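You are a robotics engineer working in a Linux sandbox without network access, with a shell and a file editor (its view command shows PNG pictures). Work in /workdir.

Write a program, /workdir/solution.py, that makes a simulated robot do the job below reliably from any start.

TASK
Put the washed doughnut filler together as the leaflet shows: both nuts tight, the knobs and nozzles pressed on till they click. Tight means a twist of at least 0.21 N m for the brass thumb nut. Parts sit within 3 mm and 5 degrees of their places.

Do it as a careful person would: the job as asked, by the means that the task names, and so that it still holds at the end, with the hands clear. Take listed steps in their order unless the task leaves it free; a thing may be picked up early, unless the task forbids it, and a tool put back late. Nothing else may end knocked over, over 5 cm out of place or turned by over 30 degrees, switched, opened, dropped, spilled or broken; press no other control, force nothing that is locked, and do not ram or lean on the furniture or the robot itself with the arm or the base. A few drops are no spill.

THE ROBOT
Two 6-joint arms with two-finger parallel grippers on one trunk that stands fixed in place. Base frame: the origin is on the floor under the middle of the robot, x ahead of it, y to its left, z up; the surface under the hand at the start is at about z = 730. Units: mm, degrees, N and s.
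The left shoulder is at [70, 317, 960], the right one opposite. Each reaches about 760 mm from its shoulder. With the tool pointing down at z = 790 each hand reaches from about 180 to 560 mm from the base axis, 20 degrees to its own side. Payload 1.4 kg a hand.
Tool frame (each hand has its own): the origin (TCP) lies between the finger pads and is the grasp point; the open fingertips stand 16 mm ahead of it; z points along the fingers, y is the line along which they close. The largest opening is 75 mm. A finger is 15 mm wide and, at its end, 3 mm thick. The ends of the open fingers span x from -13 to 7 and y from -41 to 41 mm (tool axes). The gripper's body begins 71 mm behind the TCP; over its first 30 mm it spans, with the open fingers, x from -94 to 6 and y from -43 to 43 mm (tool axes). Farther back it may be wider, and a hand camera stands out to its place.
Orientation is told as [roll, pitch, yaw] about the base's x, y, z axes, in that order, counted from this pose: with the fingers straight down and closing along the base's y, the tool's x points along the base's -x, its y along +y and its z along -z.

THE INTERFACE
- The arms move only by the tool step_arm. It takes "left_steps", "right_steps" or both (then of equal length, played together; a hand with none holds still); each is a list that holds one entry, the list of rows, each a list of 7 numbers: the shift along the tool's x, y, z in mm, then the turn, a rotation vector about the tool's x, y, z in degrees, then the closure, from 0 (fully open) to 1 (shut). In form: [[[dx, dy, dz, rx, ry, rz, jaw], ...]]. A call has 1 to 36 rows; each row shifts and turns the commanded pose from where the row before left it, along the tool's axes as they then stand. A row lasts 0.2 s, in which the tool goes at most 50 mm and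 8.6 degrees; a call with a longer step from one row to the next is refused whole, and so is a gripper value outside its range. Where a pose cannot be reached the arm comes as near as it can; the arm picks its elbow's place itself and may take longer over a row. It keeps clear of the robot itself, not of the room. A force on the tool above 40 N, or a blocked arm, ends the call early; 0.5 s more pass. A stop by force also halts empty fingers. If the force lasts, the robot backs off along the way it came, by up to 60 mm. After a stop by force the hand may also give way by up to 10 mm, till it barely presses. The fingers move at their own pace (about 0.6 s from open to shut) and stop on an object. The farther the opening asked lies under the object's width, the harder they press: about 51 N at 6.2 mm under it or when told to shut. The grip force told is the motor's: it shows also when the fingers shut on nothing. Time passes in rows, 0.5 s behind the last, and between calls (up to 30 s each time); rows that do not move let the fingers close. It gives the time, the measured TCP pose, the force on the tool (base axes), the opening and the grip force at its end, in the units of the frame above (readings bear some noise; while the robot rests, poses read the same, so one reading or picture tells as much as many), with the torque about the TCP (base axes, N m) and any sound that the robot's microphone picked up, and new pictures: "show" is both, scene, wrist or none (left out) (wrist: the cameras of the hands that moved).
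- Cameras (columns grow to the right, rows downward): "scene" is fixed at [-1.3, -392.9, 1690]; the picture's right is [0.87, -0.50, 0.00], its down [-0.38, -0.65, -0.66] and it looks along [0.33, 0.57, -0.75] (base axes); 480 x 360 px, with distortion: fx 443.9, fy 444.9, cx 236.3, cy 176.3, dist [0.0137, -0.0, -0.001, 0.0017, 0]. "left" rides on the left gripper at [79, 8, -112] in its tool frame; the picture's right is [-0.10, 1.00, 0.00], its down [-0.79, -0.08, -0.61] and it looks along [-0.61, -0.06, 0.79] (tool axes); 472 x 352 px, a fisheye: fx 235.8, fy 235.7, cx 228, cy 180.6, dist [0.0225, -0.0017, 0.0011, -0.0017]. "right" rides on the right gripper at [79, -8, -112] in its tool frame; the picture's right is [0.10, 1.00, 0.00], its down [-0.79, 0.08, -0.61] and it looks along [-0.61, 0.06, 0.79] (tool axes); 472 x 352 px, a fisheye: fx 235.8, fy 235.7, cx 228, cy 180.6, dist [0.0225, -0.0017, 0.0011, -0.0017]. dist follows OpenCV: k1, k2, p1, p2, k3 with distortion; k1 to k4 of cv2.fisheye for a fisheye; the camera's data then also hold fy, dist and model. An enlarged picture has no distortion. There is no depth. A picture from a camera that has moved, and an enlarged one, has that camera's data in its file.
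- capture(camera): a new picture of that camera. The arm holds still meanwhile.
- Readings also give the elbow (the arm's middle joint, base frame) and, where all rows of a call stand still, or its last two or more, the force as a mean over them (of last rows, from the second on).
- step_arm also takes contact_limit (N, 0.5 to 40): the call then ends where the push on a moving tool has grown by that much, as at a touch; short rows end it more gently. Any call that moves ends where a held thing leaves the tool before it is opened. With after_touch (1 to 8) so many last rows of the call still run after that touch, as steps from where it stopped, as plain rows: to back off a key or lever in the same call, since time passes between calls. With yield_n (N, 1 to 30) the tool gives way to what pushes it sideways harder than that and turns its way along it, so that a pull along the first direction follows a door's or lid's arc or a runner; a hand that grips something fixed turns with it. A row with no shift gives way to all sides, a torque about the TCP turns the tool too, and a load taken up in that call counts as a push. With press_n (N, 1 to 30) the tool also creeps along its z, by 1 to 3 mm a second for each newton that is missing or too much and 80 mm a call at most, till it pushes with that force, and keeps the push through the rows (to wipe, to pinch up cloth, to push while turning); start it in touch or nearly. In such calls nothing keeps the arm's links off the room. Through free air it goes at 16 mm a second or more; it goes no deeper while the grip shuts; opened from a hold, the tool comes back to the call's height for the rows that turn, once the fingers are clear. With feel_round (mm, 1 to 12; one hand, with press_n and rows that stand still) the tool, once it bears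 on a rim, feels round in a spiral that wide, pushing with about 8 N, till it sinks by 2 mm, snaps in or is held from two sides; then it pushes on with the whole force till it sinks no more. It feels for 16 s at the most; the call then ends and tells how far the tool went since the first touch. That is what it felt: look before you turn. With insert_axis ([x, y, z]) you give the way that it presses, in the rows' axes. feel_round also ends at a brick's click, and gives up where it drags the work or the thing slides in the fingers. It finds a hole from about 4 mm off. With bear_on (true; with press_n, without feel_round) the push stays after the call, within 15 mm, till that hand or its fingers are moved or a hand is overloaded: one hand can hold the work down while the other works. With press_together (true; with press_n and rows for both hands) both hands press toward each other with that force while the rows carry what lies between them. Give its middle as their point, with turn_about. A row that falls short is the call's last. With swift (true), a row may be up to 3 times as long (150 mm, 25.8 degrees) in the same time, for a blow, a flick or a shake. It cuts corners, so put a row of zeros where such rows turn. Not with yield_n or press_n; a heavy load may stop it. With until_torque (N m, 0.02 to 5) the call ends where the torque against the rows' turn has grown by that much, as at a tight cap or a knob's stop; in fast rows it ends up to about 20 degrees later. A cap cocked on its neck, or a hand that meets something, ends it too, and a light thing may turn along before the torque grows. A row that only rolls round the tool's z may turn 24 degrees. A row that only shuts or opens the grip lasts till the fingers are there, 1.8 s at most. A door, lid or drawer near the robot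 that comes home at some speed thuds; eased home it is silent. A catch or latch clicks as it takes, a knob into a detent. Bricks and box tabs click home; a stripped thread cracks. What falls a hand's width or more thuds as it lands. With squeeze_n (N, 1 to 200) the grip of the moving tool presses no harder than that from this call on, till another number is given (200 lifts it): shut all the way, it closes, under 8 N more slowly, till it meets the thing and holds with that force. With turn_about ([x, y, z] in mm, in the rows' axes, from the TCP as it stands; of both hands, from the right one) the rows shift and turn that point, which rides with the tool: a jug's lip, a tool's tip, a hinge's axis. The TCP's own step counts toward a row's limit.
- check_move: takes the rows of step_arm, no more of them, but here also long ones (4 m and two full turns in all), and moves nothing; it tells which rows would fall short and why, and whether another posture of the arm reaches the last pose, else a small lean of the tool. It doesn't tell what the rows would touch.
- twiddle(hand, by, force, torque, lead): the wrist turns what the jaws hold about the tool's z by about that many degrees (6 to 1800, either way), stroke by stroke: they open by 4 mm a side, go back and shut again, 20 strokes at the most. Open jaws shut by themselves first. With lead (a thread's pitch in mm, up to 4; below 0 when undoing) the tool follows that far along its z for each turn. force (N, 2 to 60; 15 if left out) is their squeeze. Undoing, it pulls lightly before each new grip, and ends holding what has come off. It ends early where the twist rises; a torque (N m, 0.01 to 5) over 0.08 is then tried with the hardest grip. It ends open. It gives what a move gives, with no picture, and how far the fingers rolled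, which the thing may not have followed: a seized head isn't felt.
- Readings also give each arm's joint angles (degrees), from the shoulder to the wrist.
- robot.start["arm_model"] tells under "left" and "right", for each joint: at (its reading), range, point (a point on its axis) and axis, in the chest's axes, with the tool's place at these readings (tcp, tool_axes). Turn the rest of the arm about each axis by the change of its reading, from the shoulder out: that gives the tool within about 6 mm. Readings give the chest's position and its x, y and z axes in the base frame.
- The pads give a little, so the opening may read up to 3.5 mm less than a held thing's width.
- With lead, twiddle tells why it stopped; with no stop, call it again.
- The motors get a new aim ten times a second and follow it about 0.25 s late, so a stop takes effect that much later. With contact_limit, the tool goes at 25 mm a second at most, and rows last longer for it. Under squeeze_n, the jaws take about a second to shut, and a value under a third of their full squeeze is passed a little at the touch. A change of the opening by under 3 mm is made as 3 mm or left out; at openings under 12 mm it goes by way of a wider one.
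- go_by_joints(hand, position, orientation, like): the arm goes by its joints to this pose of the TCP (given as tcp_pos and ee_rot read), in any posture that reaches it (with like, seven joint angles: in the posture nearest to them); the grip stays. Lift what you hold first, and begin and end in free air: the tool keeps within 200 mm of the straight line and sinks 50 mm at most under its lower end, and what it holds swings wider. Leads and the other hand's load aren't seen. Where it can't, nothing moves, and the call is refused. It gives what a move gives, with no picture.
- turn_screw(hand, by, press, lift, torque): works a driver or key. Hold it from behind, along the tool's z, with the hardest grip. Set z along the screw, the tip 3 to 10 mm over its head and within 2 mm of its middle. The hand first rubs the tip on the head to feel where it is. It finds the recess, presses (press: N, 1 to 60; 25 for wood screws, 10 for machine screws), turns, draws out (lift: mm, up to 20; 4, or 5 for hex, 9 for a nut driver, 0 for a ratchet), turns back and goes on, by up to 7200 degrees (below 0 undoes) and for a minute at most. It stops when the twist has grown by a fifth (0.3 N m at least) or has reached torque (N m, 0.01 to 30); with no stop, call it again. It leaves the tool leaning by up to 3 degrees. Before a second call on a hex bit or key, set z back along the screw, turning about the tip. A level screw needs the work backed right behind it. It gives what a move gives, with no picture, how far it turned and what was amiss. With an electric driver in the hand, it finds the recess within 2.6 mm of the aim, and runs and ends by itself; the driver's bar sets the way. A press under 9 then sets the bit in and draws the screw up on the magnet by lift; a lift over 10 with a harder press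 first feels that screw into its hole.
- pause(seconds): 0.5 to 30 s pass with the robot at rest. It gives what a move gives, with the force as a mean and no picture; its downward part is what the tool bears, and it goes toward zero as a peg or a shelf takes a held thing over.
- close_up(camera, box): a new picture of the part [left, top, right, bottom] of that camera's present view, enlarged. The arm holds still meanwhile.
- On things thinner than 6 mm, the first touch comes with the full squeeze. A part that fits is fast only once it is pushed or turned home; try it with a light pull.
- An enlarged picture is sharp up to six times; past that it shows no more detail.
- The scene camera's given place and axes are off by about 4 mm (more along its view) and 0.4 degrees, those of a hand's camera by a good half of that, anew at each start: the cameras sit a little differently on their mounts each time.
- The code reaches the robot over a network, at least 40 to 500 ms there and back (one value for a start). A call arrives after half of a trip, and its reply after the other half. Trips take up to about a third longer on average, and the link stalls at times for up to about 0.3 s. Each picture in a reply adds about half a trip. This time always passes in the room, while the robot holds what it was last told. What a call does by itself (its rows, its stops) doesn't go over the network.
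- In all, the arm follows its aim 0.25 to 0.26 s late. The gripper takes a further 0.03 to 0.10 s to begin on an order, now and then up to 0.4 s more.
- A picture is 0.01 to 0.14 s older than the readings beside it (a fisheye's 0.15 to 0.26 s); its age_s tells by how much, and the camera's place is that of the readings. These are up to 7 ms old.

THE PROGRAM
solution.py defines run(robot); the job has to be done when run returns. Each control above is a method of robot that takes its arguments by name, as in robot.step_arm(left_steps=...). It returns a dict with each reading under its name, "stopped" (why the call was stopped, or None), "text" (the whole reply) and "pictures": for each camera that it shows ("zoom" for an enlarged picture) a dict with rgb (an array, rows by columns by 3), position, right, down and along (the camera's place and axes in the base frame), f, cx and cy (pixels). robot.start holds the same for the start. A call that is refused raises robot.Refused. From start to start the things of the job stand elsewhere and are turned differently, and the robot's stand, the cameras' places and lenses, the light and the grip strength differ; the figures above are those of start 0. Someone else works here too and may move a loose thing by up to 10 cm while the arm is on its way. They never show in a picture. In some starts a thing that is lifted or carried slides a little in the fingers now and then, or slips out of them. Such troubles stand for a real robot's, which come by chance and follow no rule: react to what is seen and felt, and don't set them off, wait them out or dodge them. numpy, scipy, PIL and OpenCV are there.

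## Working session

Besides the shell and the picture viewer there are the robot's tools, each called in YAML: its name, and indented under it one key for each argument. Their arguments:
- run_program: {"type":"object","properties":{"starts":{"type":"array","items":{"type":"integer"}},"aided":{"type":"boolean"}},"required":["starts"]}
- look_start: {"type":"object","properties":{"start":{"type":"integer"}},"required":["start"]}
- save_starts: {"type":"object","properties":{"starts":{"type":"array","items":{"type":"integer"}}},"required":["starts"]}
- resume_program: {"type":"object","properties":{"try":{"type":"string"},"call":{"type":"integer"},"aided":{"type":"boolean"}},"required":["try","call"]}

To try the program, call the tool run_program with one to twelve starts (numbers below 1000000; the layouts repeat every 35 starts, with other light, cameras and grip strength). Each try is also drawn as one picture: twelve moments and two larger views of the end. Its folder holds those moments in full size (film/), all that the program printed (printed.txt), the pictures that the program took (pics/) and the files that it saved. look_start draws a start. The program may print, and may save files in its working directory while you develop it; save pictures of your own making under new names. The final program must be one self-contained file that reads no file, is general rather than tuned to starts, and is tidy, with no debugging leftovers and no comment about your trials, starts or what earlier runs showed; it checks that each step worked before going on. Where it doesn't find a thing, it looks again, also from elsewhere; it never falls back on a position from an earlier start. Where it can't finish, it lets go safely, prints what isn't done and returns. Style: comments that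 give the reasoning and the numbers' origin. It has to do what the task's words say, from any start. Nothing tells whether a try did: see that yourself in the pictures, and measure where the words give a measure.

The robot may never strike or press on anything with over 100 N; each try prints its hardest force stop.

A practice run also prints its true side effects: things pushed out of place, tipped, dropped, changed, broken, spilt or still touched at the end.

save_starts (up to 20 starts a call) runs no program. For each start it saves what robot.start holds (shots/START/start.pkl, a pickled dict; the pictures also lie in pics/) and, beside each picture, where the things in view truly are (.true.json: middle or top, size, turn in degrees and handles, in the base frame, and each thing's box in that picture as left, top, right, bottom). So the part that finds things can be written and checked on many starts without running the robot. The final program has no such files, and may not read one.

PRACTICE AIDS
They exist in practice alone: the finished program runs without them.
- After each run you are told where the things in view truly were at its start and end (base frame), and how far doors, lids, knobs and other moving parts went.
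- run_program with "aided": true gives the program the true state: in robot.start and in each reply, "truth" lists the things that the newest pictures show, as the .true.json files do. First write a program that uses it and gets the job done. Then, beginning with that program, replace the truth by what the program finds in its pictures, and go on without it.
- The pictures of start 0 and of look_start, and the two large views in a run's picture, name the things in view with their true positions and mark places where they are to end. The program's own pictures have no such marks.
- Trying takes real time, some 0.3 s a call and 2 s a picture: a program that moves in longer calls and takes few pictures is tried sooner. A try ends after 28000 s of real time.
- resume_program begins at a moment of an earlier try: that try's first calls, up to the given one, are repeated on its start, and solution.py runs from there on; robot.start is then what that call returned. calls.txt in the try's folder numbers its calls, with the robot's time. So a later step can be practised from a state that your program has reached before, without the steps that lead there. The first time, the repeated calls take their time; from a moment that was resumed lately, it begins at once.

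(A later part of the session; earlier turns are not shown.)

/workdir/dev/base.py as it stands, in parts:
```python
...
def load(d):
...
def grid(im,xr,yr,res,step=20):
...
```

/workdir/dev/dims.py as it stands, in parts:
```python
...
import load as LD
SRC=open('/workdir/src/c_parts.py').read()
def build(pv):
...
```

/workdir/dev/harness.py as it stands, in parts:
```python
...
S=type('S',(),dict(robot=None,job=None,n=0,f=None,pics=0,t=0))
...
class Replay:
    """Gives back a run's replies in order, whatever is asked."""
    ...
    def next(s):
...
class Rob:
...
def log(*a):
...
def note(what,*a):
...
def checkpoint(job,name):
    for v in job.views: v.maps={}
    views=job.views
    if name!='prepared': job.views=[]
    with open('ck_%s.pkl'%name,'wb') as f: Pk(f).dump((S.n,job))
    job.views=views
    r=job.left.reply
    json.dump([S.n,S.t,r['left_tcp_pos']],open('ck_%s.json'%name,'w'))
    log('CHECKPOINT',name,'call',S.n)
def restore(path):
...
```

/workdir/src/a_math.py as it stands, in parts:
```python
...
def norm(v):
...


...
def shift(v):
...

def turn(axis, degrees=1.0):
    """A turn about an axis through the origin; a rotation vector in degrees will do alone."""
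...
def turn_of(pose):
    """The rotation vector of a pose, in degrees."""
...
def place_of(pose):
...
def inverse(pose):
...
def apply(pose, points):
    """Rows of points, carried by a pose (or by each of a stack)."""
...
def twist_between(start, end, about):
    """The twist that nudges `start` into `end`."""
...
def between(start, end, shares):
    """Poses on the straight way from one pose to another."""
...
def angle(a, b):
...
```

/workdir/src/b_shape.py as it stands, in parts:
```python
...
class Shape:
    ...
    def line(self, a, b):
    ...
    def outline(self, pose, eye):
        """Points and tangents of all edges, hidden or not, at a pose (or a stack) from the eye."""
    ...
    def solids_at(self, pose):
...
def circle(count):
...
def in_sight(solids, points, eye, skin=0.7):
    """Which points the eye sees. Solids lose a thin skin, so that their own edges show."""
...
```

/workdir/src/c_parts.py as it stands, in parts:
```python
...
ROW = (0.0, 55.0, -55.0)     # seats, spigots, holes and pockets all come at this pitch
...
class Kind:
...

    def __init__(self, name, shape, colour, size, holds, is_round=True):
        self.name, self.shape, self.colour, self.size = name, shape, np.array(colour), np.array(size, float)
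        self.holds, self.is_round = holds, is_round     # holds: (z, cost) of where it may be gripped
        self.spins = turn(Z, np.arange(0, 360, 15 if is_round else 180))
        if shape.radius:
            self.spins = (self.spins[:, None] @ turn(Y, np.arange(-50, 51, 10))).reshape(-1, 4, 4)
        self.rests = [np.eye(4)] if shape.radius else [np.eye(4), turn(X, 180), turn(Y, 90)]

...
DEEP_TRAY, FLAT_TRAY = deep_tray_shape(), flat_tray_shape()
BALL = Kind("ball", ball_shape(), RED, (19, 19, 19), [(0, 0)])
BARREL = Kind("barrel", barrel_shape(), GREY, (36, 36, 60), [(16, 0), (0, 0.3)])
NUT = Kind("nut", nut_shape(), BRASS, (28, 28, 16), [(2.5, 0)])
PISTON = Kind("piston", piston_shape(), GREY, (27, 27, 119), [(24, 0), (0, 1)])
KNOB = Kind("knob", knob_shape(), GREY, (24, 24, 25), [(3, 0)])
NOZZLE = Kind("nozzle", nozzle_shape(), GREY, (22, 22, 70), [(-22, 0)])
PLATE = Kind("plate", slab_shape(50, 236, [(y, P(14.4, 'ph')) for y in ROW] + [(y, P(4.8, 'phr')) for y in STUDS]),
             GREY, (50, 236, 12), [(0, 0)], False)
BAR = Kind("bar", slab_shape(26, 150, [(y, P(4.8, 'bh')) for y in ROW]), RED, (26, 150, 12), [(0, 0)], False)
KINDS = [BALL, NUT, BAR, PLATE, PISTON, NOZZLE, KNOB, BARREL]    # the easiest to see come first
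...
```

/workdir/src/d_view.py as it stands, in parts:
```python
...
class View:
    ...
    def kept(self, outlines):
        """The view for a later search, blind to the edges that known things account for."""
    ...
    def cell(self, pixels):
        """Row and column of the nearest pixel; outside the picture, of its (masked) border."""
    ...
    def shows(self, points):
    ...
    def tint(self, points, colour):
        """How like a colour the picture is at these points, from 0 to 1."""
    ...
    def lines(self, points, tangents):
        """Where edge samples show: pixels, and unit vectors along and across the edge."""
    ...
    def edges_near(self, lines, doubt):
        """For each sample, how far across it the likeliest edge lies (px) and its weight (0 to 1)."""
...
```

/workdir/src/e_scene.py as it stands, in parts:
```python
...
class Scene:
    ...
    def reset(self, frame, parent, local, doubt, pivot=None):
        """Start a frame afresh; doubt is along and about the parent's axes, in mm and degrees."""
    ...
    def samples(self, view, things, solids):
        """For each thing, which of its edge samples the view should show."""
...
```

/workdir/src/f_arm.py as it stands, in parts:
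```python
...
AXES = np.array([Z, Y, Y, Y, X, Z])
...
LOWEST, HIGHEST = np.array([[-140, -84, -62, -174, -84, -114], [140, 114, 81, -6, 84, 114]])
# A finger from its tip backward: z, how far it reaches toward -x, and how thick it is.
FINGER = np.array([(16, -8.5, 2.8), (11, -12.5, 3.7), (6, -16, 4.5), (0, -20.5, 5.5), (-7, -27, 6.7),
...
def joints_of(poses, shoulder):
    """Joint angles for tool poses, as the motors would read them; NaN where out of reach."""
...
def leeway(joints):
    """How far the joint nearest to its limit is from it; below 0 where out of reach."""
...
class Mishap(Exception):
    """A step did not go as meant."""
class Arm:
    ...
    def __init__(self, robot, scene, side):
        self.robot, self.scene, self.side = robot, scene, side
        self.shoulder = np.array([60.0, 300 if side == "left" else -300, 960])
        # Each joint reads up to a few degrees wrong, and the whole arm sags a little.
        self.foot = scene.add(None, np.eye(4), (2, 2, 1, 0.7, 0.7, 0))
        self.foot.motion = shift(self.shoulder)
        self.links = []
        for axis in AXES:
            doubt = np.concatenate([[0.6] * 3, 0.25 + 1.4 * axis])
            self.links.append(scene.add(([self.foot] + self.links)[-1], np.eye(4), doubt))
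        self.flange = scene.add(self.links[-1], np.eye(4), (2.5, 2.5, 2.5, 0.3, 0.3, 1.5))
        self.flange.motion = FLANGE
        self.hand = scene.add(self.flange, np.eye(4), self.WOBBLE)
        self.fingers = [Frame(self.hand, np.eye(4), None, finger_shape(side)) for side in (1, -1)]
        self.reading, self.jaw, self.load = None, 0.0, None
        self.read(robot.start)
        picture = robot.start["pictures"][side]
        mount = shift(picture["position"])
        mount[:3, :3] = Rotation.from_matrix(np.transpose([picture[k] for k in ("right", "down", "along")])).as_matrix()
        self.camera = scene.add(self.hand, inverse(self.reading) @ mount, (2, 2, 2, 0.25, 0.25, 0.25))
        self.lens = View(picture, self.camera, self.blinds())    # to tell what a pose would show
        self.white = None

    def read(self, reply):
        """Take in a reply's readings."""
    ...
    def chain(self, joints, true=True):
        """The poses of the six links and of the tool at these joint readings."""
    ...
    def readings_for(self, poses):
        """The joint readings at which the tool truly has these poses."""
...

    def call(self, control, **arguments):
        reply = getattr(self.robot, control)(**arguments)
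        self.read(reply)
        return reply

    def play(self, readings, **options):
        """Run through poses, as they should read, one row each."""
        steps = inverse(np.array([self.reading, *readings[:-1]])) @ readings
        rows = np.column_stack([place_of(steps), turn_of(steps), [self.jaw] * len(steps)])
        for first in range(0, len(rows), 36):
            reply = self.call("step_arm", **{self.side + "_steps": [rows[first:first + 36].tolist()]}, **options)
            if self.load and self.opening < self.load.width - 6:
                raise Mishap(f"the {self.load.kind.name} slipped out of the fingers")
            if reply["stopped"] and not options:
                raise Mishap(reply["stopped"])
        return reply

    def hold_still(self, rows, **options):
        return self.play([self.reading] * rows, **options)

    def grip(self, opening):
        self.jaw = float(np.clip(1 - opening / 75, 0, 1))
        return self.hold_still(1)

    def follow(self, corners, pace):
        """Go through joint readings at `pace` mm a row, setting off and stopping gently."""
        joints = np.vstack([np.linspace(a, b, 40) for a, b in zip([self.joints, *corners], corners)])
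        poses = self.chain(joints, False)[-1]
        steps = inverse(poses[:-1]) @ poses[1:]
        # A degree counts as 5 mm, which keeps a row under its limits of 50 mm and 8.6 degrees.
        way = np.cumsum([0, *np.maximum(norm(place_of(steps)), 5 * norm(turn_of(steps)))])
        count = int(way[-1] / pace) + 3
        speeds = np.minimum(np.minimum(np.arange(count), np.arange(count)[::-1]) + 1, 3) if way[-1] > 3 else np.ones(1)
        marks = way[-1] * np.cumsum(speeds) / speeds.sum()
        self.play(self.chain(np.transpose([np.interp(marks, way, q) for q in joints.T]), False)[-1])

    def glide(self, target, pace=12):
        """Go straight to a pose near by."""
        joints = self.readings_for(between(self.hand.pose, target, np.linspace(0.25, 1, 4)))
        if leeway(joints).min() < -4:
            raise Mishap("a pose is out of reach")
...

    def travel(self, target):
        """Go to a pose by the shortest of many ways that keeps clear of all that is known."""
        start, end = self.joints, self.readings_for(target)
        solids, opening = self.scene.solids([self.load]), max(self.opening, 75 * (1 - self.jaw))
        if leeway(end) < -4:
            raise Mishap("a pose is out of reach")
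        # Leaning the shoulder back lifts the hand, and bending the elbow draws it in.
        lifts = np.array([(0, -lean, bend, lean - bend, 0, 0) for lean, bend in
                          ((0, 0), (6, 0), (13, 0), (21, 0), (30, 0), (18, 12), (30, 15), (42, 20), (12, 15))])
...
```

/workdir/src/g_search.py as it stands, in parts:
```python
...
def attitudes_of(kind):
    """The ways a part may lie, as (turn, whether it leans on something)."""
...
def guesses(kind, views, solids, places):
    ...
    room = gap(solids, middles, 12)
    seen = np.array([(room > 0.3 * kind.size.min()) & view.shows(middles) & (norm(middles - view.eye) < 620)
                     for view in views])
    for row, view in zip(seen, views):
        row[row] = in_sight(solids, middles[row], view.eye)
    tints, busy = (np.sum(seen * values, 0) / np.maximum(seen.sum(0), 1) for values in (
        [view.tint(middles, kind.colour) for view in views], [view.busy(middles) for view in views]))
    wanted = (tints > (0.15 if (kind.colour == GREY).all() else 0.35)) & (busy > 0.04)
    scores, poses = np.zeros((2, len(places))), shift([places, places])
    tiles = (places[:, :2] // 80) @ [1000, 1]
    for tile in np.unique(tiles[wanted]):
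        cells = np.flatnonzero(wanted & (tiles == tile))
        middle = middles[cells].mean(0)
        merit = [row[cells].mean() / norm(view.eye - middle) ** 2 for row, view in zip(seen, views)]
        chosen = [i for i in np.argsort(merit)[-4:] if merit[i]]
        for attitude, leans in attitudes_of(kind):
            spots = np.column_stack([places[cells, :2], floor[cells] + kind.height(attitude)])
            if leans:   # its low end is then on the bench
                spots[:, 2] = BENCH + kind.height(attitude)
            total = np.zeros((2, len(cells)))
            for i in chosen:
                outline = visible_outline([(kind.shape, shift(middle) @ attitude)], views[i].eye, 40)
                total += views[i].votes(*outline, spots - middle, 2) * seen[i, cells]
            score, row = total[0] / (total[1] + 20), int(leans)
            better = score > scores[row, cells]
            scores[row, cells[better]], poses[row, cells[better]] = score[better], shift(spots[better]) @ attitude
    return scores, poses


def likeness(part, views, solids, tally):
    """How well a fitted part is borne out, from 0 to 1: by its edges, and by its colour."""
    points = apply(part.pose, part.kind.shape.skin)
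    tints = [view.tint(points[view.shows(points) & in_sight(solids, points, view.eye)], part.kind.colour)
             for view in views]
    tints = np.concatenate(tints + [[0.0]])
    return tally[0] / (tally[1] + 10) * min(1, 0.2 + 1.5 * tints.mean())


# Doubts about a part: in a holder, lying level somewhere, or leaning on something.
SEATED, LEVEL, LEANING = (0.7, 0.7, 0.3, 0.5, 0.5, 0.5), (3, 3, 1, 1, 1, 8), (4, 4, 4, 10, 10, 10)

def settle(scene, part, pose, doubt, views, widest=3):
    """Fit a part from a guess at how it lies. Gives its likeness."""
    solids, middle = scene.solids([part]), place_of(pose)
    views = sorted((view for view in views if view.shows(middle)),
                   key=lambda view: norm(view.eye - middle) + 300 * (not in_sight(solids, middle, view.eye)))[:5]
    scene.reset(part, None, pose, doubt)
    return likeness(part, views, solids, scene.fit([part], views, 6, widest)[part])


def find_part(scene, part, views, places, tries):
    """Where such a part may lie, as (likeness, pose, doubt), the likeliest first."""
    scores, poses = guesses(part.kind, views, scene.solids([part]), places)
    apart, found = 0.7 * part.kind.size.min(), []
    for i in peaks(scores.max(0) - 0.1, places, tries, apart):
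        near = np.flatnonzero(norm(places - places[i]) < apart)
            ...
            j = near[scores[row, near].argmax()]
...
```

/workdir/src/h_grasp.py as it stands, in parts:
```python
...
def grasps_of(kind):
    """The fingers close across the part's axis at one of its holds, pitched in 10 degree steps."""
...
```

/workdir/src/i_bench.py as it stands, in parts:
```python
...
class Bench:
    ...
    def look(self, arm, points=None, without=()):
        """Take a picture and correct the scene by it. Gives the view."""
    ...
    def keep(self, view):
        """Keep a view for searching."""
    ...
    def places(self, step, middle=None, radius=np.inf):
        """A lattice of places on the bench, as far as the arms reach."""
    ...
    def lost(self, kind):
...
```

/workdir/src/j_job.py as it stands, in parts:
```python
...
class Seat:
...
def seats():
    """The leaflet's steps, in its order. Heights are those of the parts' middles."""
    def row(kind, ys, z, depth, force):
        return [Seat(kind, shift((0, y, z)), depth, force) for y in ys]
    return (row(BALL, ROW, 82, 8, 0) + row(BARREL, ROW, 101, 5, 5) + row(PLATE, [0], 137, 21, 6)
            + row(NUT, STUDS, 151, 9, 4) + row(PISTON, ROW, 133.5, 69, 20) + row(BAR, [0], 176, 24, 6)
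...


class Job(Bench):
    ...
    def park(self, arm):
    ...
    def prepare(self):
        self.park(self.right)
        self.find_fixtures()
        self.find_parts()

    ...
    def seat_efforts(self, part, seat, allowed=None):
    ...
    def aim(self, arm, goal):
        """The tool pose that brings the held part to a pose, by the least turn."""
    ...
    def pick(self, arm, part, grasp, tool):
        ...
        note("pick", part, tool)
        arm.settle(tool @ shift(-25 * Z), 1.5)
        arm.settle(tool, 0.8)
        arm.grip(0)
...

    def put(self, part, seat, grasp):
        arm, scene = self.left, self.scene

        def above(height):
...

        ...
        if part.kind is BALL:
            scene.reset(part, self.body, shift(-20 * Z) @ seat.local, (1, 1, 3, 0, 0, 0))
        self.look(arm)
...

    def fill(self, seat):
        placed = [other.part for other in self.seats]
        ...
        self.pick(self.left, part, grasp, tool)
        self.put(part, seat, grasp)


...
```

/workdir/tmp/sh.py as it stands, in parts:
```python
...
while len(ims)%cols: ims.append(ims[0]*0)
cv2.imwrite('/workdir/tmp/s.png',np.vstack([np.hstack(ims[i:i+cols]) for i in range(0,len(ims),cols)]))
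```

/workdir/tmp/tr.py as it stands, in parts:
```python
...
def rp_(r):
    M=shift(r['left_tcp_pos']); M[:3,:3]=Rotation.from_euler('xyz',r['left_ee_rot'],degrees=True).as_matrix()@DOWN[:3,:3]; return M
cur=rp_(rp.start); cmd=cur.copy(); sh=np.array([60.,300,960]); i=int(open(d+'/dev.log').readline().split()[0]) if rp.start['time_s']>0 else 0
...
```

```bash
cd /workdir; python - <<'E'
p='/workdir/src/f_arm.py'; s=open(p).read()
a=s.index('    def call(self'); b=s.index('    def travel(self')
s=s[:a]+'''    def call(self, control, **arguments):
        reply = getattr(self.robot, control)(**arguments)
        self.read(reply)
        return reply

    def relax(self):
        """Command the pose that the arm has. That ends any push, and makes the command known."""
        self.aims, reply = self.joints, self.reply
        self.call("go_by_joints", hand=self.side, position=list(reply[self.side + "_tcp_pos"]),
                  orientation=list(reply[self.side + "_ee_rot"]))

    def play(self, aims):
        """Command these joint angles, one row for each set."""
        poses = self.chain(np.array([self.aims, *aims]), False)[-1]
        steps = inverse(poses[:-1]) @ poses[1:]
        rows = np.column_stack([place_of(steps), turn_of(steps), [self.jaw] * len(steps)])
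        self.aims = aims[-1]
        for first in range(0, len(rows), 36):
            stopped = self.call("step_arm", **{self.side + "_steps": [rows[first:first + 36].tolist()]})["stopped"]
            if stopped:
                self.relax()
            if self.load and self.opening < self.load.width - 6:
                raise Mishap(f"the {self.load.kind.name} slipped out of the fingers")
            if stopped:
                raise Mishap(stopped)

    def grip(self, opening):
        self.jaw = float(np.clip(1 - opening / 75, 0, 1))
        self.play([self.aims])

    def give(self, force, point):
        """How far each joint's aim has to lead for the tool to push with a force at a point."""
        links = np.array(self.chain(self.joints)[:6])
        axes = (links[:, :3, :3] @ AXES[..., None])[..., 0]
        return np.cross(axes, point - place_of(links)) @ force / 1000 / STIFFNESS

    def sag(self):
        """The lead that carries the arm's unbalanced weight and its load."""
        return self.bias + (self.give(self.load.kind.weight * Z, place_of(self.load.pose)) if self.load else 0)

    def steer(self, corners, pace, rest=1):
        """Take the aims through these corners at `pace` mm a row, setting off and stopping gently."""
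        aims = np.vstack([np.linspace(a, b, 40) for a, b in zip([self.aims, *corners], corners)])
        poses = self.chain(aims, False)[-1]
        steps = inverse(poses[:-1]) @ poses[1:]
        # A degree counts as 5 mm, which keeps a row under its limits of 50 mm and 8.6 degrees.
        way = np.cumsum([0, *np.maximum(norm(place_of(steps)), 5 * norm(turn_of(steps)))])
        count = np.arange(int(way[-1] / pace) + 3)
        speeds = np.minimum(np.minimum(count, count[::-1]) + 1, 3)
        marks = way[-1] * np.cumsum([*speeds, *[0] * rest]) / speeds.sum()
        self.play(np.transpose([np.interp(marks, way, angles) for angles in aims.T]))

    def follow(self, corners, pace):
        """Go through these joint readings in free air. Each aim leads by the joint's friction."""
        corners, start, sag = np.array(corners), self.joints, self.sag()
        legs = np.diff([start, *corners], axis=0)
        lead, leads = (self.aims - start - sag).clip(-FRICTION / 2, FRICTION / 2), []
        for leg in legs:
            lead = np.where(np.abs(leg) > 0.05, FRICTION * np.sign(leg), lead)
            leads.append(lead)
        self.steer(corners + leads + sag, pace)
        miss = corners[-1] - self.joints
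        if np.abs(miss).max() > 3:
            self.relax()
            raise Mishap("the arm did not get where it was sent")
        self.bias = (self.bias + 0.3 * miss).clip(-1.5, 1.5)

    def glide(self, target, pace=12):
        """Go straight to a pose near by."""
        count = 1 + int(norm(place_of(target) - place_of(self.hand.pose)) / 15)
        joints = self.readings_for(between(self.hand.pose, target, np.linspace(0, 1, count + 1)[1:]))
        if leeway(joints).min() < -4:
            raise Mishap("a pose is out of reach")
        self.follow(joints, pace)

    def settle(self, target, within, tries=4):
        """Glide to a pose, and again as long as the joints' friction leaves the tool off it."""
        for _ in range(tries):
            self.glide(target, 8)
            miss = twist_between(self.hand.pose, target, place_of(target))
            note("settle", miss)
            if norm(miss[:3] * [1, 1, 0.6]) < within and norm(miss[3:]) < within:
                break

'''+s[b:]
s=s.replace('''        self.read(robot.start)
''','''        self.read(robot.start)
        self.aims, self.bias = self.joints, np.zeros(6)
''')
s=s.replace('''# A finger from its tip''','''# The joints are springs (N m a degree, from the force readings), and stick till their aim leads
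# by the angles of FRICTION. Sideways the tool gives some 5 mm for a newton, so it is pushed by
# leading each joint's aim by just the angle that the wanted force takes.
STIFFNESS = np.radians([80, 80, 80, 10, 10, 10])
FRICTION = np.array([0.18, 0.38, 0.28, 0.33, 0.16, 0.2])
# A finger from its tip''')
open(p,'w').write(s)

p='/workdir/src/c_parts.py'; s=open(p).read()
s=s.replace('colour, size, holds, is_round=True):','colour, size, weight, holds, is_round=True):')
s=s.replace('        self.holds, self.is_round = holds, is_round     # holds: (z, cost) of where it may be gripped','        self.weight, self.is_round = weight, is_round\n        self.holds = holds     # (z, cost) of the places where it may be gripped')
for k,w in (('(19, 19, 19)',0),('(36, 36, 60)',1.8),('(28, 28, 16)',0.6),('(27, 27, 119)',0.7),('(24, 24, 25)',0.1),('(22, 22, 70)',0.1),('(50, 236, 12)',2.5),('(26, 150, 12)',0.6)):
    s=s.replace(k+', [(',k+', %g, [('%w)
open(p,'w').write(s)

p='/workdir/src/j_job.py'; s=open(p).read()
s=s.replace('row(BARREL, ROW, 101, 5, 5) + row(PLATE, [0], 137, 21, 6)','row(BARREL, ROW, 97, 8, 5) + row(PLATE, [0], 133, 25, 6)')
s=s.replace('shift(-20 * Z) @ seat.local','shift(-26 * Z) @ seat.local')
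s=s.replace('''        self.park(self.right)
''','''        self.left.relax()
        self.right.relax()
        self.park(self.right)
''')
a=s.index('    def put(self'); b=s.index('    def fill(self')
s=s[:a]+'''    def above(self, seat, height):
        return self.body.pose @ seat.local @ shift(height * Z)

    def offset(self, part, seat):
        """Where a part is, counted from its seat."""
        return place_of(inverse(self.above(seat, 0)) @ part.pose)

    def look_close(self, part, seat):
        poses = np.array([part.pose, self.above(seat, seat.depth / 2)])
        self.look(self.left, apply(poses, part.shape.hull).reshape(-1, 3))

    def bring(self, part, seat, grasp):
        """Carry the held part to just before its seat, and see how it lies in the fingers."""
        arm = self.left
        allowed = np.array([g is grasp for g in grasps_of(part.kind)])
        costs, tools = self.seat_efforts(part, seat, allowed)
        arm.travel(shift((seat.depth + 16) * self.above(seat, 0)[:3, 2]) @ tools[allowed][0])
        self.look(arm)
        self.look_close(part, seat)
        arm.glide(self.aim(arm, self.above(seat, seat.depth + 7)), 8)
        self.look_close(part, seat)
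        note("inhand", twist_between(inverse(grasp.pose), part.local, place_of(part.local)))

    def push(self, seat, height, force, sideways=(0, 0), pace=4, off=(0, 0)):
        """Send the held part to a height over its seat, and push it on from there with a force."""
        arm, pose = self.left, self.above(seat, height) @ shift((*off, 0))
        goal = arm.readings_for(self.aim(arm, pose))
        onward = arm.readings_for(self.aim(arm, pose @ shift(-4 * Z))) - goal
        tip = place_of(arm.load.pose @ shift(-seat.kind.size[2] / 2 * Z))
        aims = goal + arm.sag() + (3 * onward).clip(-FRICTION, FRICTION)
        arm.steer([aims + arm.give(pose[:3, :3] @ [*sideways, -force], tip)], pace)
        return self.offset(arm.load, seat)

    def let_go(self, part, grasp):
        arm = self.left
        self.scene.reset(part, self.body, inverse(self.body.pose) @ part.pose, (1, 1, 2, 2, 2, 1))
        arm.load = None
        arm.steer([arm.joints + arm.sag()], 10, 0)
        arm.grip(grasp.opening)
        arm.glide(arm.hand.pose @ shift(-BACK_OFF * Z))

    def put(self, part, seat, grasp):
        arm, scene = self.left, self.scene
        self.bring(part, seat, grasp)
        if seat.force:
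            arm.settle(self.aim(arm, self.above(seat, seat.depth + 2)), 0.7)
            note("hover", self.offset(part, seat))
            note("pushed", self.push(seat, 0, seat.force), arm.reply["left_contact_force"])
        else:
            arm.settle(self.aim(arm, self.above(seat, 0)), 1.5)
        self.let_go(part, grasp)
        if part.kind is BALL:
            scene.reset(part, self.body, shift(-26 * Z) @ seat.local, (1, 1, 3, 0, 0, 0))
        self.look(arm)
        self.look(arm, apply(part.pose, part.shape.hull))
        note("placed", self.offset(part, seat), angle(part.pose[:3, 2], self.above(seat, 0)[:3, 2]))
        seat.part = part

'''+s[b:]
s=s.replace('''    def fill(self, seat):''','''    def fetch(self, seat):''').replace('''        self.put(part, seat, grasp)
''','''        return part, grasp

    def fill(self, seat):
        part, grasp = self.fetch(seat)
        self.put(part, seat, grasp)
''')
s=s.replace('''        arm.settle(tool @ shift(-25 * Z), 1.5)
        arm.settle(tool, 0.8)''','''        arm.settle(tool @ shift(-25 * Z), 3)
        arm.settle(tool, 1.3)''')
open(p,'w').write(s)
E
cat > solution.py <<'E'
import sys; sys.path.insert(0,'/workdir/dev')
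import harness as H
from harness import *
def body(job):
    arm=job.left; arm.bias=np.zeros(6); arm.relax(); job.seats[3:]=seats()[3:]
    seat=job.seats[3]; part,grasp=job.fetch(seat); job.bring(part,seat,grasp); checkpoint(job,'held')
    up=lambda h,o: job.aim(arm,job.above(seat,h)@shift((*o,0)))
    for o in [(0,0),(0,0),(0,0),(1,0),(-1,0),(0,1),(0,-1),(2,0),(-2,0),(0,2),(0,-2),(3,0),(0,3)]:
        arm.settle(up(seat.depth+2,o),.7); h=job.offset(part,seat)
        log('OFF',o,h,job.push(seat,0,1,off=o),arm.reply['left_contact_force'])
        arm.steer([arm.joints+arm.sag()],10,0); arm.glide(up(seat.depth+8,o))
    for o,rad in [((2.5,0),4),((0,2.5),4),((-2.5,0),8),((0,-2.5),8)]:
        arm.settle(up(seat.depth+2,o),.7); h=job.offset(part,seat); p=job.push(seat,seat.depth-1,1,off=o)
        arm.call('step_arm',left_steps=[[[0]*6+[1]]*10],press_n=5,feel_round=rad)
        log('FEEL',o,rad,h,p,job.offset(part,seat)); arm.relax(); arm.glide(up(seat.depth+8,o))
def run(robot): H.run(robot,body)
E
```

```text
(no output)
```

resume_program:
  try: "012_start0"
  call: 160

```text
start 0: the program ran to its end; ended at 568 s after 115 calls; force stops 0; side effects: filler barrel3 is still touched; picture: runs/016_start0/film.png
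truly, at the start (base frame, mm): red valve ball middle [333.0, 684.0, 739.0], turned 103.0 degrees; steel barrel middle [405.0, 674.0, 760.0], turned 5.0 degrees; white piston middle [451.0, 578.0, 796.0], turned -92.0 degrees; steel barrel middle [541.0, 325.0, 760.0], turned 101.0 degrees; white piston middle [449.0, 523.0, 796.0], turned -92.0 degrees; red valve ball middle [497.0, 623.0, 739.0], turned -59.0 degrees; steel barrel middle [283.0, 666.0, 760.0], turned 23.0 degrees; white piston middle [448.0, 468.0, 796.0], turned -92.0 degrees; grey clamp plate middle [405.0, -45.0, 760.0], turned 0.0 degrees; red press bar middle [405.0, -113.0, 760.0], turned 0.0 degrees; black knob middle [286.0, 583.0, 763.0], turned -92.0 degrees; white nozzle middle [312.0, 29.0, 750.0], turned -90.0 degrees; black knob middle [284.0, 528.0, 762.0], turned -92.0 degrees; white nozzle middle [312.0, 84.0, 750.0], turned -90.0 degrees; black knob middle [283.0, 473.0, 762.0], turned -92.0 degrees; white nozzle middle [447.0, 83.0, 750.0], turned -90.0 degrees
truly, at the end (base frame, mm): steel barrel middle [405.0, 674.0, 760.0], turned 5.0 degrees; white piston middle [451.0, 578.0, 796.0], turned -92.0 degrees; red valve ball middle [374.0, 330.0, 786.0], turned -164.0 degrees; steel barrel middle [541.0, 325.0, 760.0], turned 101.0 degrees; white piston middle [449.0, 523.0, 796.0], turned -92.0 degrees; red valve ball middle [376.0, 220.0, 786.0], turned -88.0 degrees; steel barrel middle [375.0, 273.0, 843.0], turned 23.0 degrees; white piston middle [448.0, 468.0, 796.0], turned -92.0 degrees; grey clamp plate middle [405.0, -45.0, 760.0], turned 0.0 degrees; red press bar middle [405.0, -113.0, 760.0], turned 0.0 degrees; black knob middle [286.0, 583.0, 763.0],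 turned -92.0 degrees; white nozzle middle [312.0, 29.0, 750.0], turned -90.0 degrees; black knob middle [284.0, 528.0, 762.0], turned -92.0 degrees; white nozzle middle [312.0, 84.0, 750.0], turned -90.0 degrees; black knob middle [283.0, 473.0, 762.0], turned -92.0 degrees; white nozzle middle [447.0, 83.0, 750.0], turned -90.0 degrees
```

```bash
cd /workdir; cat runs/016_start0/dev.log | grep -v -e '  look' -e go_by | cut -c1-230
```

```text
 160     0    1 resumed /workdir/runs/012_start0/ck_s02.pkl
 161   292    1 plan barrel(285.1,667.6,758.4|z -0.01,0.01,1.00|x 1.00,0.00,0.01) [0.04 0.00 inf] (-3.0,0.0,24.0|z 0.00,0.00,-1.00|x -1.00,0.00,0.00)
 165   299    2 pick barrel(285.9,668.1,758.5|z -0.01,0.00,1.00|x 1.00,0.00,0.01) (282.6,668.2,782.4|z 0.01,-0.00,-1.00|x -1.00,-0.00,-0.01)
 166   302    2 settle [ 0.33 -1.75 -1.04  0.07  0.11 -0.05]
 167   305    2 settle [-0.28  1.15  0.38 -0.23 -0.08  0.26]
 168   306    2 gripped 35.00 36.00
 174   319    3 inhand [-1.1   0.01 -1.56 -0.11 -1.11 -0.  ]
 174   319    3 CHECKPOINT held call 174
 175   321    3 settle [ 0.24  0.92  0.54 -0.03 -0.05  0.2 ]
 176   323    3 settle [-0.45 -0.54 -1.86  0.08 -0.06 -0.1 ]
 177   325    3 settle [ 1.33  0.4   0.85  0.07 -0.15 -0.1 ]
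 178   327    3 settle [ 1.3   0.3   0.8  -0.14 -0.35  0.3 ]
 179   329    3 OFF (0, 0) [-1.44 -0.27  9.18] [ 1.27  0.05 -0.45] [-3.6, 0.1, 1.3]
 182   334    3 settle [-0.5   0.05 -0.16  0.18 -0.08 -0.01]
 183   336    3 OFF (0, 0) [ 0.47 -0.12 10.15] [ 0.36  0.1  -0.07] [0.0, 0.4, 0.5]
 186   342    3 settle [ 1.25  0.1   0.82  0.08 -0.19  0.1 ]
 187   344    3 settle [ 0.94  0.62 -0.4  -0.14 -0.25 -0.29]
 188   345    3 settle [ 0.35 -0.15  0.22 -0.02 -0.06 -0.4 ]
 189   348    3 OFF (0, 0) [-0.38  0.18  9.77] [ 0.92  0.59 -0.17] [0.2, 0.4, 0.6]
 192   353    3 settle [ 0.84 -0.28 -0.96  0.09  0.22 -0.  ]
 193   355    3 settle [ 0.31  0.05 -0.7  -0.03 -0.27  0.  ]
 194   357    3 OFF (1, 0) [ 0.58 -0.04 10.69] [ 1.85  0.6  -0.05] [-0.6, -0.3, 0.1]
 197   363    3 settle [ 0.8  -1.29  1.12 -0.    0.12 -0.2 ]
 198   364    3 settle [ 0.    0.   -1.09  0.09  0.    0.3 ]
 199   367    3 OFF (-1, 0) [-1.   -0.06 11.09] [ 0.77  0.19 -0.26] [0.4, 0.0, 1.2]
 202   372    3 settle [-0.11 -0.23  0.3  -0.   -0.   -0.2 ]
 203   374    3 OFF (0, 1) [0.11 1.25 9.7 ] [ 0.45  0.62 -0.14] [0.0, 0.2, -0.1]
 206   380    3 settle [ 1.47  0.67 -1.08  0.09  0.2   0.2 ]
 207   382    3 settle [-0.06  0.05  0.1  -0.02 -0.18 -0.3 ]
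 208   384    3 OFF (0, -1) [-0.01 -1.02  9.89] [ 0.66 -0.72  0.06] [1.0, 0.8, 0.8]
 211   389    3 settle [ 0.37  0.05  0.02 -0.    0.21 -0.  ]
 212   391    3 OFF (2, 0) [ 1.72 -0.05  9.99] [ 1.99  0.45 -0.24] [0.1, -0.1, 1.1]
 215   397    3 settle [-0.75 -0.28  0.31 -0.    0.11  0.1 ]
 216   398    3 settle [ 2.   -0.64  0.27 -0.22 -0.38  0.01]
 217   400    3 settle [-2.92  0.46 -1.7   0.21  0.6   0.1 ]
 218   402    3 settle [ 2.3  -0.46  0.69 -0.12 -0.37 -0.3 ]
 219   405    3 OFF (-2, 0) [-4.46  0.48  9.3 ] [-3.45  0.34  6.66] [0.4, 1.1, 5.9]
 222   410    3 settle [ 0.17 -0.25  0.02  0.11  0.1  -0.1 ]
 223   412    3 OFF (0, 2) [-0.14  2.21  9.99] [1.51 0.94 1.74] [-0.3, -0.1, -1.1]
 226   418    3 settle [ 0.21  1.38  0.03 -0.03  0.05  0.21]
 227   419    3 settle [ 0.8   0.57  0.02 -0.03 -0.16  0.11]
 228   421    3 settle [-1.57 -0.05 -0.74 -0.01  0.34  0.01]
 229   423    3 settle [ 2.65  0.14  1.9  -0.14 -0.56  0.21]
 230   425    3 OFF (0, -2) [-2.88 -2.13  8.09] [-1.97 -1.38  6.87] [0.6, 0.2, 5.9]
 233   431    3 settle [-1.27 -1.47 -0.68  0.    0.11 -0.09]
 234   432    3 settle [ 0.23  0.46  0.11 -0.01  0.02  0.11]
 235   435    3 OFF (3, 0) [ 2.78 -0.47  9.89] [ 0.72 -0.06 -0.05] [-1.2, 0.0, 0.2]
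 238   440    3 settle [-0.35  0.86 -0.8  -0.   -0.09  0.  ]
 239   442    3 settle [-0.25 -0.83  0.1   0.01 -0.01  0.  ]
 240   444    3 settle [ 0.75  0.53  0.7   0.   -0.1   0.1 ]
 241   445    3 settle [ 0.74 -0.17  0.79  0.   -0.21  0.1 ]
 242   448    3 OFF (0, 3) [-0.82  3.15  9.2 ] [0.41 1.71 0.02] [0.5, 0.5, 0.4]
 245   453    3 settle [ 1.72 -0.88  0.11 -0.    0.01  0.  ]
 246   455    3 settle [ 0.73  1.03  0.02 -0.01  0.13  0.  ]
 247   457    3 settle [-0.39  0.19 -0.11 -0.02 -0.28 -0.09]
 249   477    3   call step_arm {'press_n': 5, 'feel_round': 4}   the left tool went since the first touch: [0.2, -0.5, 0.1] F=[-0.42, 0.2, 4.82] T=[0.0, -0.03, 0.0] w=35.2
 249   477    3 FEEL (2.5, 0) 4 [ 2.79 -0.17 10.09] [1.81 0.09 4.35] [ 2.5  -0.18 -0.33]
 252   482    3 settle [-0.76 -0.33 -1.17 -0.1   0.05 -0.31]
 253   484    3 settle [-0.75  0.35 -0.27 -0.1   0.14  0.09]
 254   485    3 settle [ 0.43 -0.67  0.31 -0.1  -0.07 -0.01]
 255   487    3 settle [-2.33  0.58 -1.02  0.1   0.33  0.09]
 257   507    3   call step_arm {'press_n': 5, 'feel_round': 4}   the left tool went since the first touch: [0.4, -0.6, 0.0] F=[0.09, -0.09, 4.67] T=[0.02, -0.06, 0.0] w=35.0
 257   507    3 FEEL (0, 2.5) 4 [ 2.46  1.9  11.06] [0.32 2.61 5.74] [ 1.29  0.45 -0.68]
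 260   512    3 settle [ 0.71  0.73  0.34 -0.02 -0.04  0.2 ]
 261   514    3 settle [ 1.39 -0.66 -0.08 -0.12 -0.33 -0.2 ]
 262   516    3 settle [-0.38  0.65 -0.15  0.08 -0.05  0.3 ]
 263   517    3 settle [ 0.4  -0.93 -0.07 -0.22 -0.03 -0.3 ]
 265   534    3   call step_arm {'press_n': 5, 'feel_round': 8} STOP stopped in row 10 (left hand): it sank and bears again, or is held from two sides; the commanded pose is now the measured one the left tool went since the first 
 265   534    3 FEEL (-2.5, 0) 8 [-2.93  1.02 10.07] [-2.39  1.16  7.01] [1.05 2.62 0.16]
 268   539    3 settle [-2.27  1.49 -1.05  0.16  0.4   0.21]
 269   541    3 settle [ 2.05  0.51  1.06 -0.04 -0.59  0.02]
 270   543    3 settle [-0.7  -1.4   0.19  0.08  0.09 -0.08]
 271   545    3 settle [-0.01 -0.53 -1.14 -0.03 -0.1   0.02]
 273   565    3   call step_arm {'press_n': 5, 'feel_round': 8}   the left tool went since the first touch: [-1.7, -2.0, 0.1] F=[0.01, 0.61, 4.69] T=[0.04, -0.06, -0.01] w=35.0
 273   565    3 FEEL (0, -2.5) 8 [-0.03 -1.96 11.13] [-0.17 -1.53  5.32] [ 0.07 -3.22 -0.33]
```

```bash
cd /workdir; cat > tmp/tr3.py <<'E'
import sys; sys.path.insert(0,'/workdir/dev')
from harness import *
import matplotlib; matplotlib.use('Agg'); import matplotlib.pyplot as plt
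sh=np.array([60.,300,960])
def pose(p,e):
    M=shift(p); M[:3,:3]=Rotation.from_euler('xyz',e,degrees=True).as_matrix()@DOWN[:3,:3]; return M
D=[]
for run in sys.argv[1:]:
  rp=Replay(glob.glob('/workdir/runs/'+run)[0]); cur=pose(rp.start['left_tcp_pos'],rp.start['left_ee_rot']); cmd=cur.copy()
  while True:
    try: n,k,r=rp.next()
    except EOFError: break
    if 'left_tcp_pos' not in r: continue
    c0=cmd.copy(); new=pose(r['left_tcp_pos'],r['left_ee_rot'])
    if n=='go_by_joints': cmd=pose(k['position'],k['orientation'])
    R=k.get('left_steps',[[]])[0]
    for row in R: cmd=cmd@shift(row[:3])@turn(row[3:6])
    if R and 'press_n' not in k and r['left_contact_force'][2]<1.5: D.append([joints_of(x,sh) for x in (c0,cur,cmd,new)])
    cur=new
D=np.array(D); fig,ax=plt.subplots(2,3,figsize=(13,7))
for j,a in enumerate(ax.flat):
    x=np.clip(D[:,2,j]-D[:,1,j],-3,3); y=D[:,2,j]-D[:,3,j]; a.plot(x,y,'.'); a.grid(); a.set_title('J%d lag after vs aim-q before'%(j+1)); a.set_ylim(-1.2,1.2)
plt.tight_layout(); plt.savefig('/workdir/tmp/s.png',dpi=80)
E
python tmp/tr3.py 016_start0 013_start0 2>&1 | tail -3
```

```text
    import matplotlib; matplotlib.use('Agg'); import matplotlib.pyplot as plt
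    ^^^^^^^^^^^^^^^^^
ModuleNotFoundError: No module named 'matplotlib'
```

View /workdir/tmp/s.png

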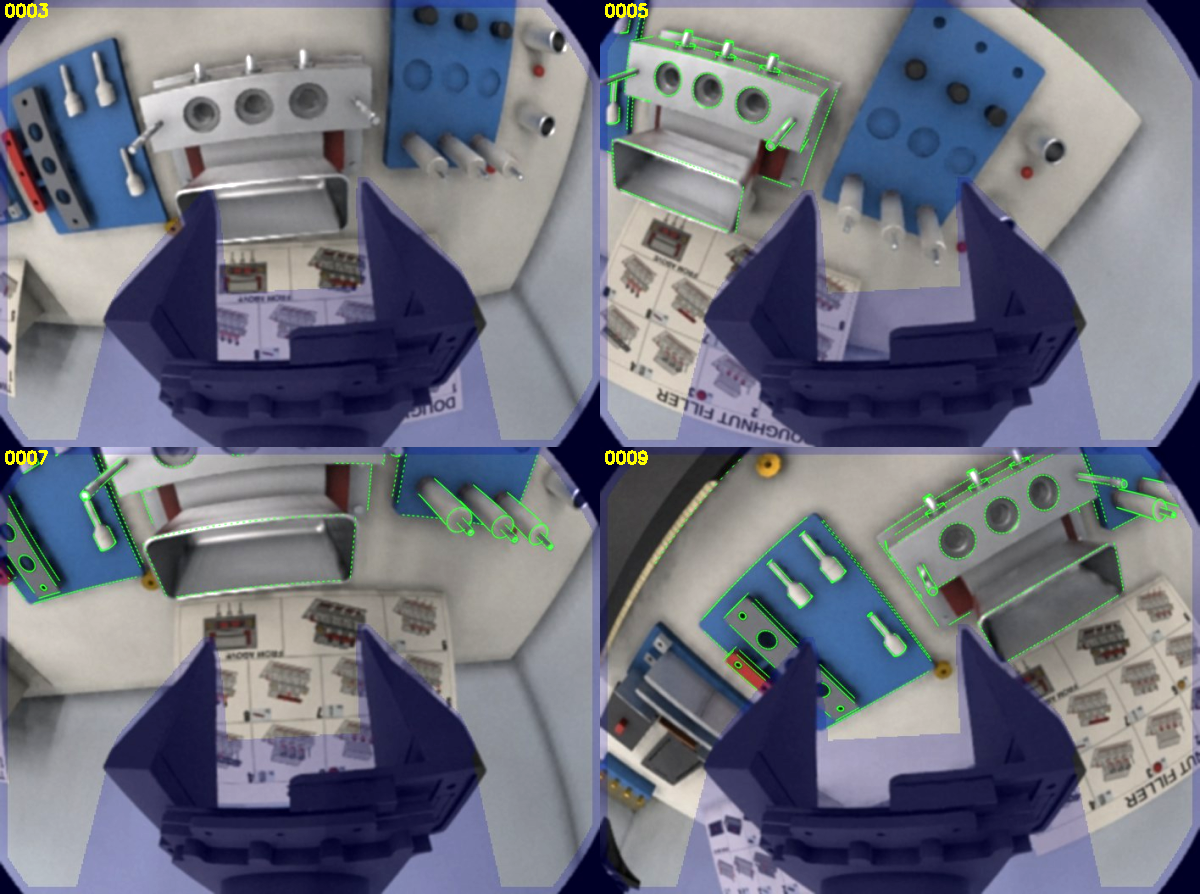

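```bash
cd /workdir; python - <<'E'
s=open('tmp/tr3.py').read()
s=s.replace("import matplotlib; matplotlib.use('Agg'); import matplotlib.pyplot as plt\n","")
s=s[:s.index('D=np.array(D)')]+'''D=np.array(D); ims=[]
for j in range(6):
    im=np.full((300,330,3),255,np.uint8)
    for v in np.arange(-3,3.1,.5): cv2.line(im,(int(165+v*50),0),(int(165+v*50),300),(210,)*3 if v else (0,)*3)
    for v in np.arange(-1.5,1.6,.5): cv2.line(im,(0,int(150-v*100)),(330,int(150-v*100)),(210,)*3 if v else (0,)*3)
    for x,y in zip(np.clip(D[:,2,j]-D[:,1,j],-3,3),D[:,2,j]-D[:,3,j]): cv2.circle(im,(int(165+x*50),int(150-y*100)),2,(200,0,0),-1)
    cv2.putText(im,'J%d'%(j+1),(5,20),0,.6,(0,0,200),2); ims.append(im)
cv2.imwrite('/workdir/tmp/s.png',np.vstack([np.hstack(ims[:3]),np.hstack(ims[3:])]))
'''
open('tmp/tr3.py','w').write(s)
E
python tmp/tr3.py 016_start0 013_start0 2>&1 | tail -3
```

```text
(no output)
```

View /workdir/tmp/s.png

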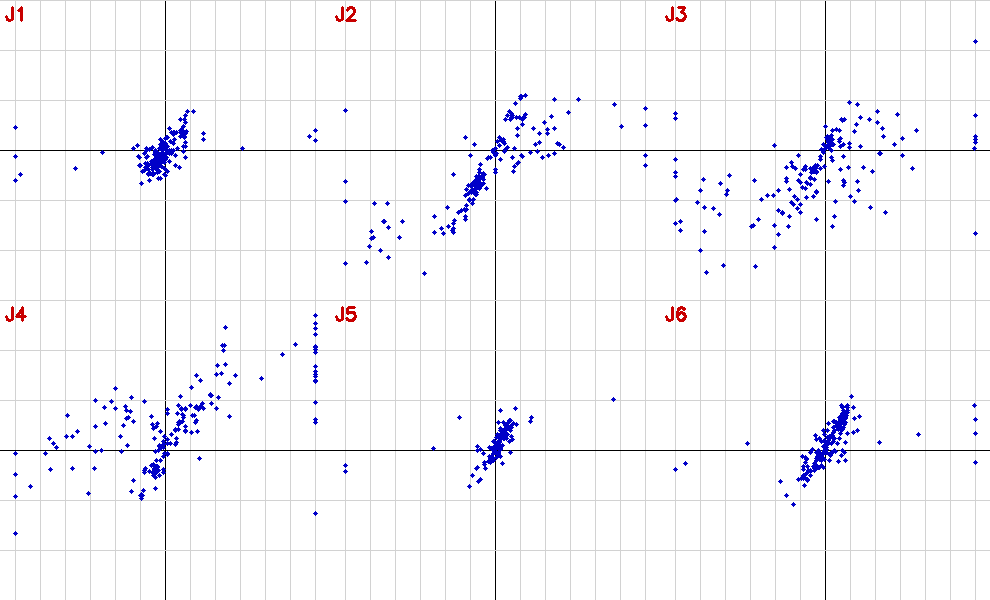

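```bash
cd /workdir; python tmp/sh.py 12 i 5 300
```

```text
(no output)
```

View /workdir/tmp/s.png

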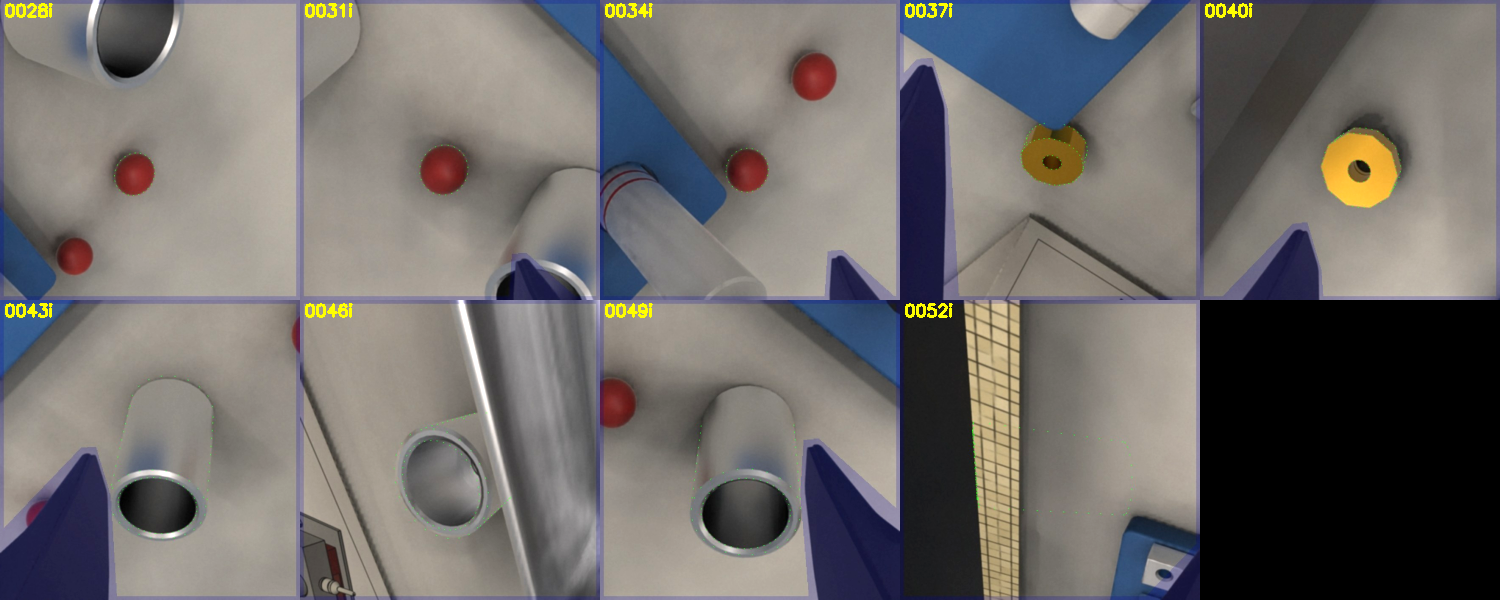

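```bash
cd /workdir; python - <<'E'
p='/workdir/src/g_search.py'; s=open(p).read()
a=s.index('def likeness'); b=s.index('# Doubts about a part')
s=s[:a]+'''def likeness(scene, part, views):
    """How well the views bear out a part, from 0 to 1: by its edges, and by its colour.

    Print and patterns match any outline in part, so what matches as well beside it counts less.
    """
    others, skin = scene.solids([part]), apply(part.pose, part.shape.skin)
    matched, expected, tints = 0, 8, [[0.0]]
    for view in views:
        mask = scene.samples(view, [part], others + part.shape.solids_at(part.pose))[0]
        if mask.any():
            pixels, along, across = view.lines(*(a[mask] for a in part.shape.outline(part.pose, view.eye)))
            doubt = np.hypot(1.1, 0.45 * view.focal[0] / norm(view.eye - place_of(part.pose)))
            here, *beside = (view.edges_near((pixels + 5 * doubt * way[:2], along, across),
                                             np.full(len(pixels), doubt))[1] for way in (0 * X, *circle(5)))
            fresh = view.fresh[view.cell(pixels)]
            matched, expected = matched + (here - 0.8 * np.mean(beside, 0)) @ fresh, expected + fresh.sum()
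        tints.append(view.tint(skin[view.shows(skin) & in_sight(others, skin, view.eye)], part.kind.colour))
    return matched / expected * min(1, 0.2 + 1.5 * np.concatenate(tints).mean())


def can_rest(part, solids):
    """Whether a part is outside all solids and, if it is not level, has something to lean on."""
    hull = apply(part.pose, part.shape.hull)
    gaps, tilt = gap(solids, hull), angle(part.pose[:3, 2], Z)
    leans = part.kind is not BALL and abs((tilt + 45) % 90 - 45) > 10
    return -5 < gaps.min() < 6 and (not leans or gaps[hull[:, 2] > hull[:, 2].min() + 7].min() < 6)


'''+s[b:]
a=s.index('def settle(scene'); b=s.index('def find_part')
s=s[:a]+'''def settle(scene, part, pose, doubt, views, widest=3):
    """Fit a part from a guess at how it lies. Gives its likeness."""
    solids, middle = scene.solids([part]), place_of(pose)
    views = sorted((view for view in views if view.shows(middle)),
                   key=lambda view: norm(view.eye - middle) + 300 * (not in_sight(solids, middle, view.eye)))[:5]
    scene.reset(part, None, pose, doubt)
    scene.fit([part], views, 6, widest)
    return likeness(scene, part, views) * can_rest(part, solids)


'''+s[b:]
s=s.replace('''    scores, poses = np.zeros((2, len(places))), shift([places, places])
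''','''    raised = [solid for solid in solids if solid[1].max() < 400]
    by_a_prop = np.abs(gap(raised, places + 8 * Z)) < 0.4 * kind.size.max()
    scores, poses = np.zeros((2, len(places))), shift([places, places])
''')
s=s.replace('''        for attitude, leans in attitudes_of(kind):
            spots''','''        for attitude, leans in attitudes_of(kind):
            if leans and not by_a_prop[cells].any():
                continue
            spots''')
s=s.replace("score, row = total[0] / (total[1] + 20), int(leans)","score, row = total[0] / (total[1] + 20) * (by_a_prop[cells] | (not leans)), int(leans)")
open(p,'w').write(s)
E
cat > tmp/t4.py <<'E'
import sys; sys.path.insert(0,'/workdir/dev')
import harness as H
from harness import *
# replay the survey of a run up to the search, then run the coarse search and score the logged close-ups
for run in sys.argv[1:]:
    d=glob.glob('/workdir/runs/'+run)[0]; rp=Replay(d); S.robot=Rob(rp); job=S.job=Job(S.robot); sc=job.scene; arm=job.left
    ck=restore(d+'/ck_prepared.pkl'); n=S.n
    for kind in (BALL,NUT,BARREL):
        ck.scene.things=[t for t in ck.scene.things if getattr(t,'kind',None) is not kind]
    for kind in (BALL,NUT,BARREL):
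        t0=time.process_time(); ps=ck.lost(kind)
        vs=[copy.copy(v) for v in ck.views[:13]]
        for v in vs: v.fresh=v.clear; v.maps={}
        vs=[ck.scene.kept(v,ck.scene.things) for v in vs]
        F=find_part(ck.scene,ps[0],vs,ck.places(4),len(ps)+4); keep=[]
        for x in F:
            if all(norm(place_of(x[1])-place_of(y[1]))>kind.size.min()*.8 for y in keep): keep.append(x)
        print('  ',kind.name,round(time.process_time()-t0,1),' '.join('%.2f%s(%d,%d,%d;%d)'%(x[0],'L'*(x[2] is LEANING),*(place_of(x[1])-[0,0,730]),angle(x[1][:3,2],Z)) for x in keep[:len(ps)+3]))
        for p,x in zip(ps,keep): ck.scene.reset(p,None,x[1],x[2]); ck.scene.things.append(p)
E
python tmp/t4.py 012_start0
```

```text
   ball 1.4 0.58(493,668,9;0) 0.52(336,685,9;0) 0.39(500,621,9;0) 0.04(447,178,41;0) -0.04(331,-113,45;0) -0.07(407,-115,45;0)
   nut 2.3 0.53(554,109,7;0) 0.44(180,104,7;0)
   barrel 15.3 0.35(408,673,29;0) 0.33(540,323,30;0) 0.31(285,667,29;0) 0.12(224,79,18;90) 0.10L(426,-42,29;58) -0.00(658,105,17;89)
```

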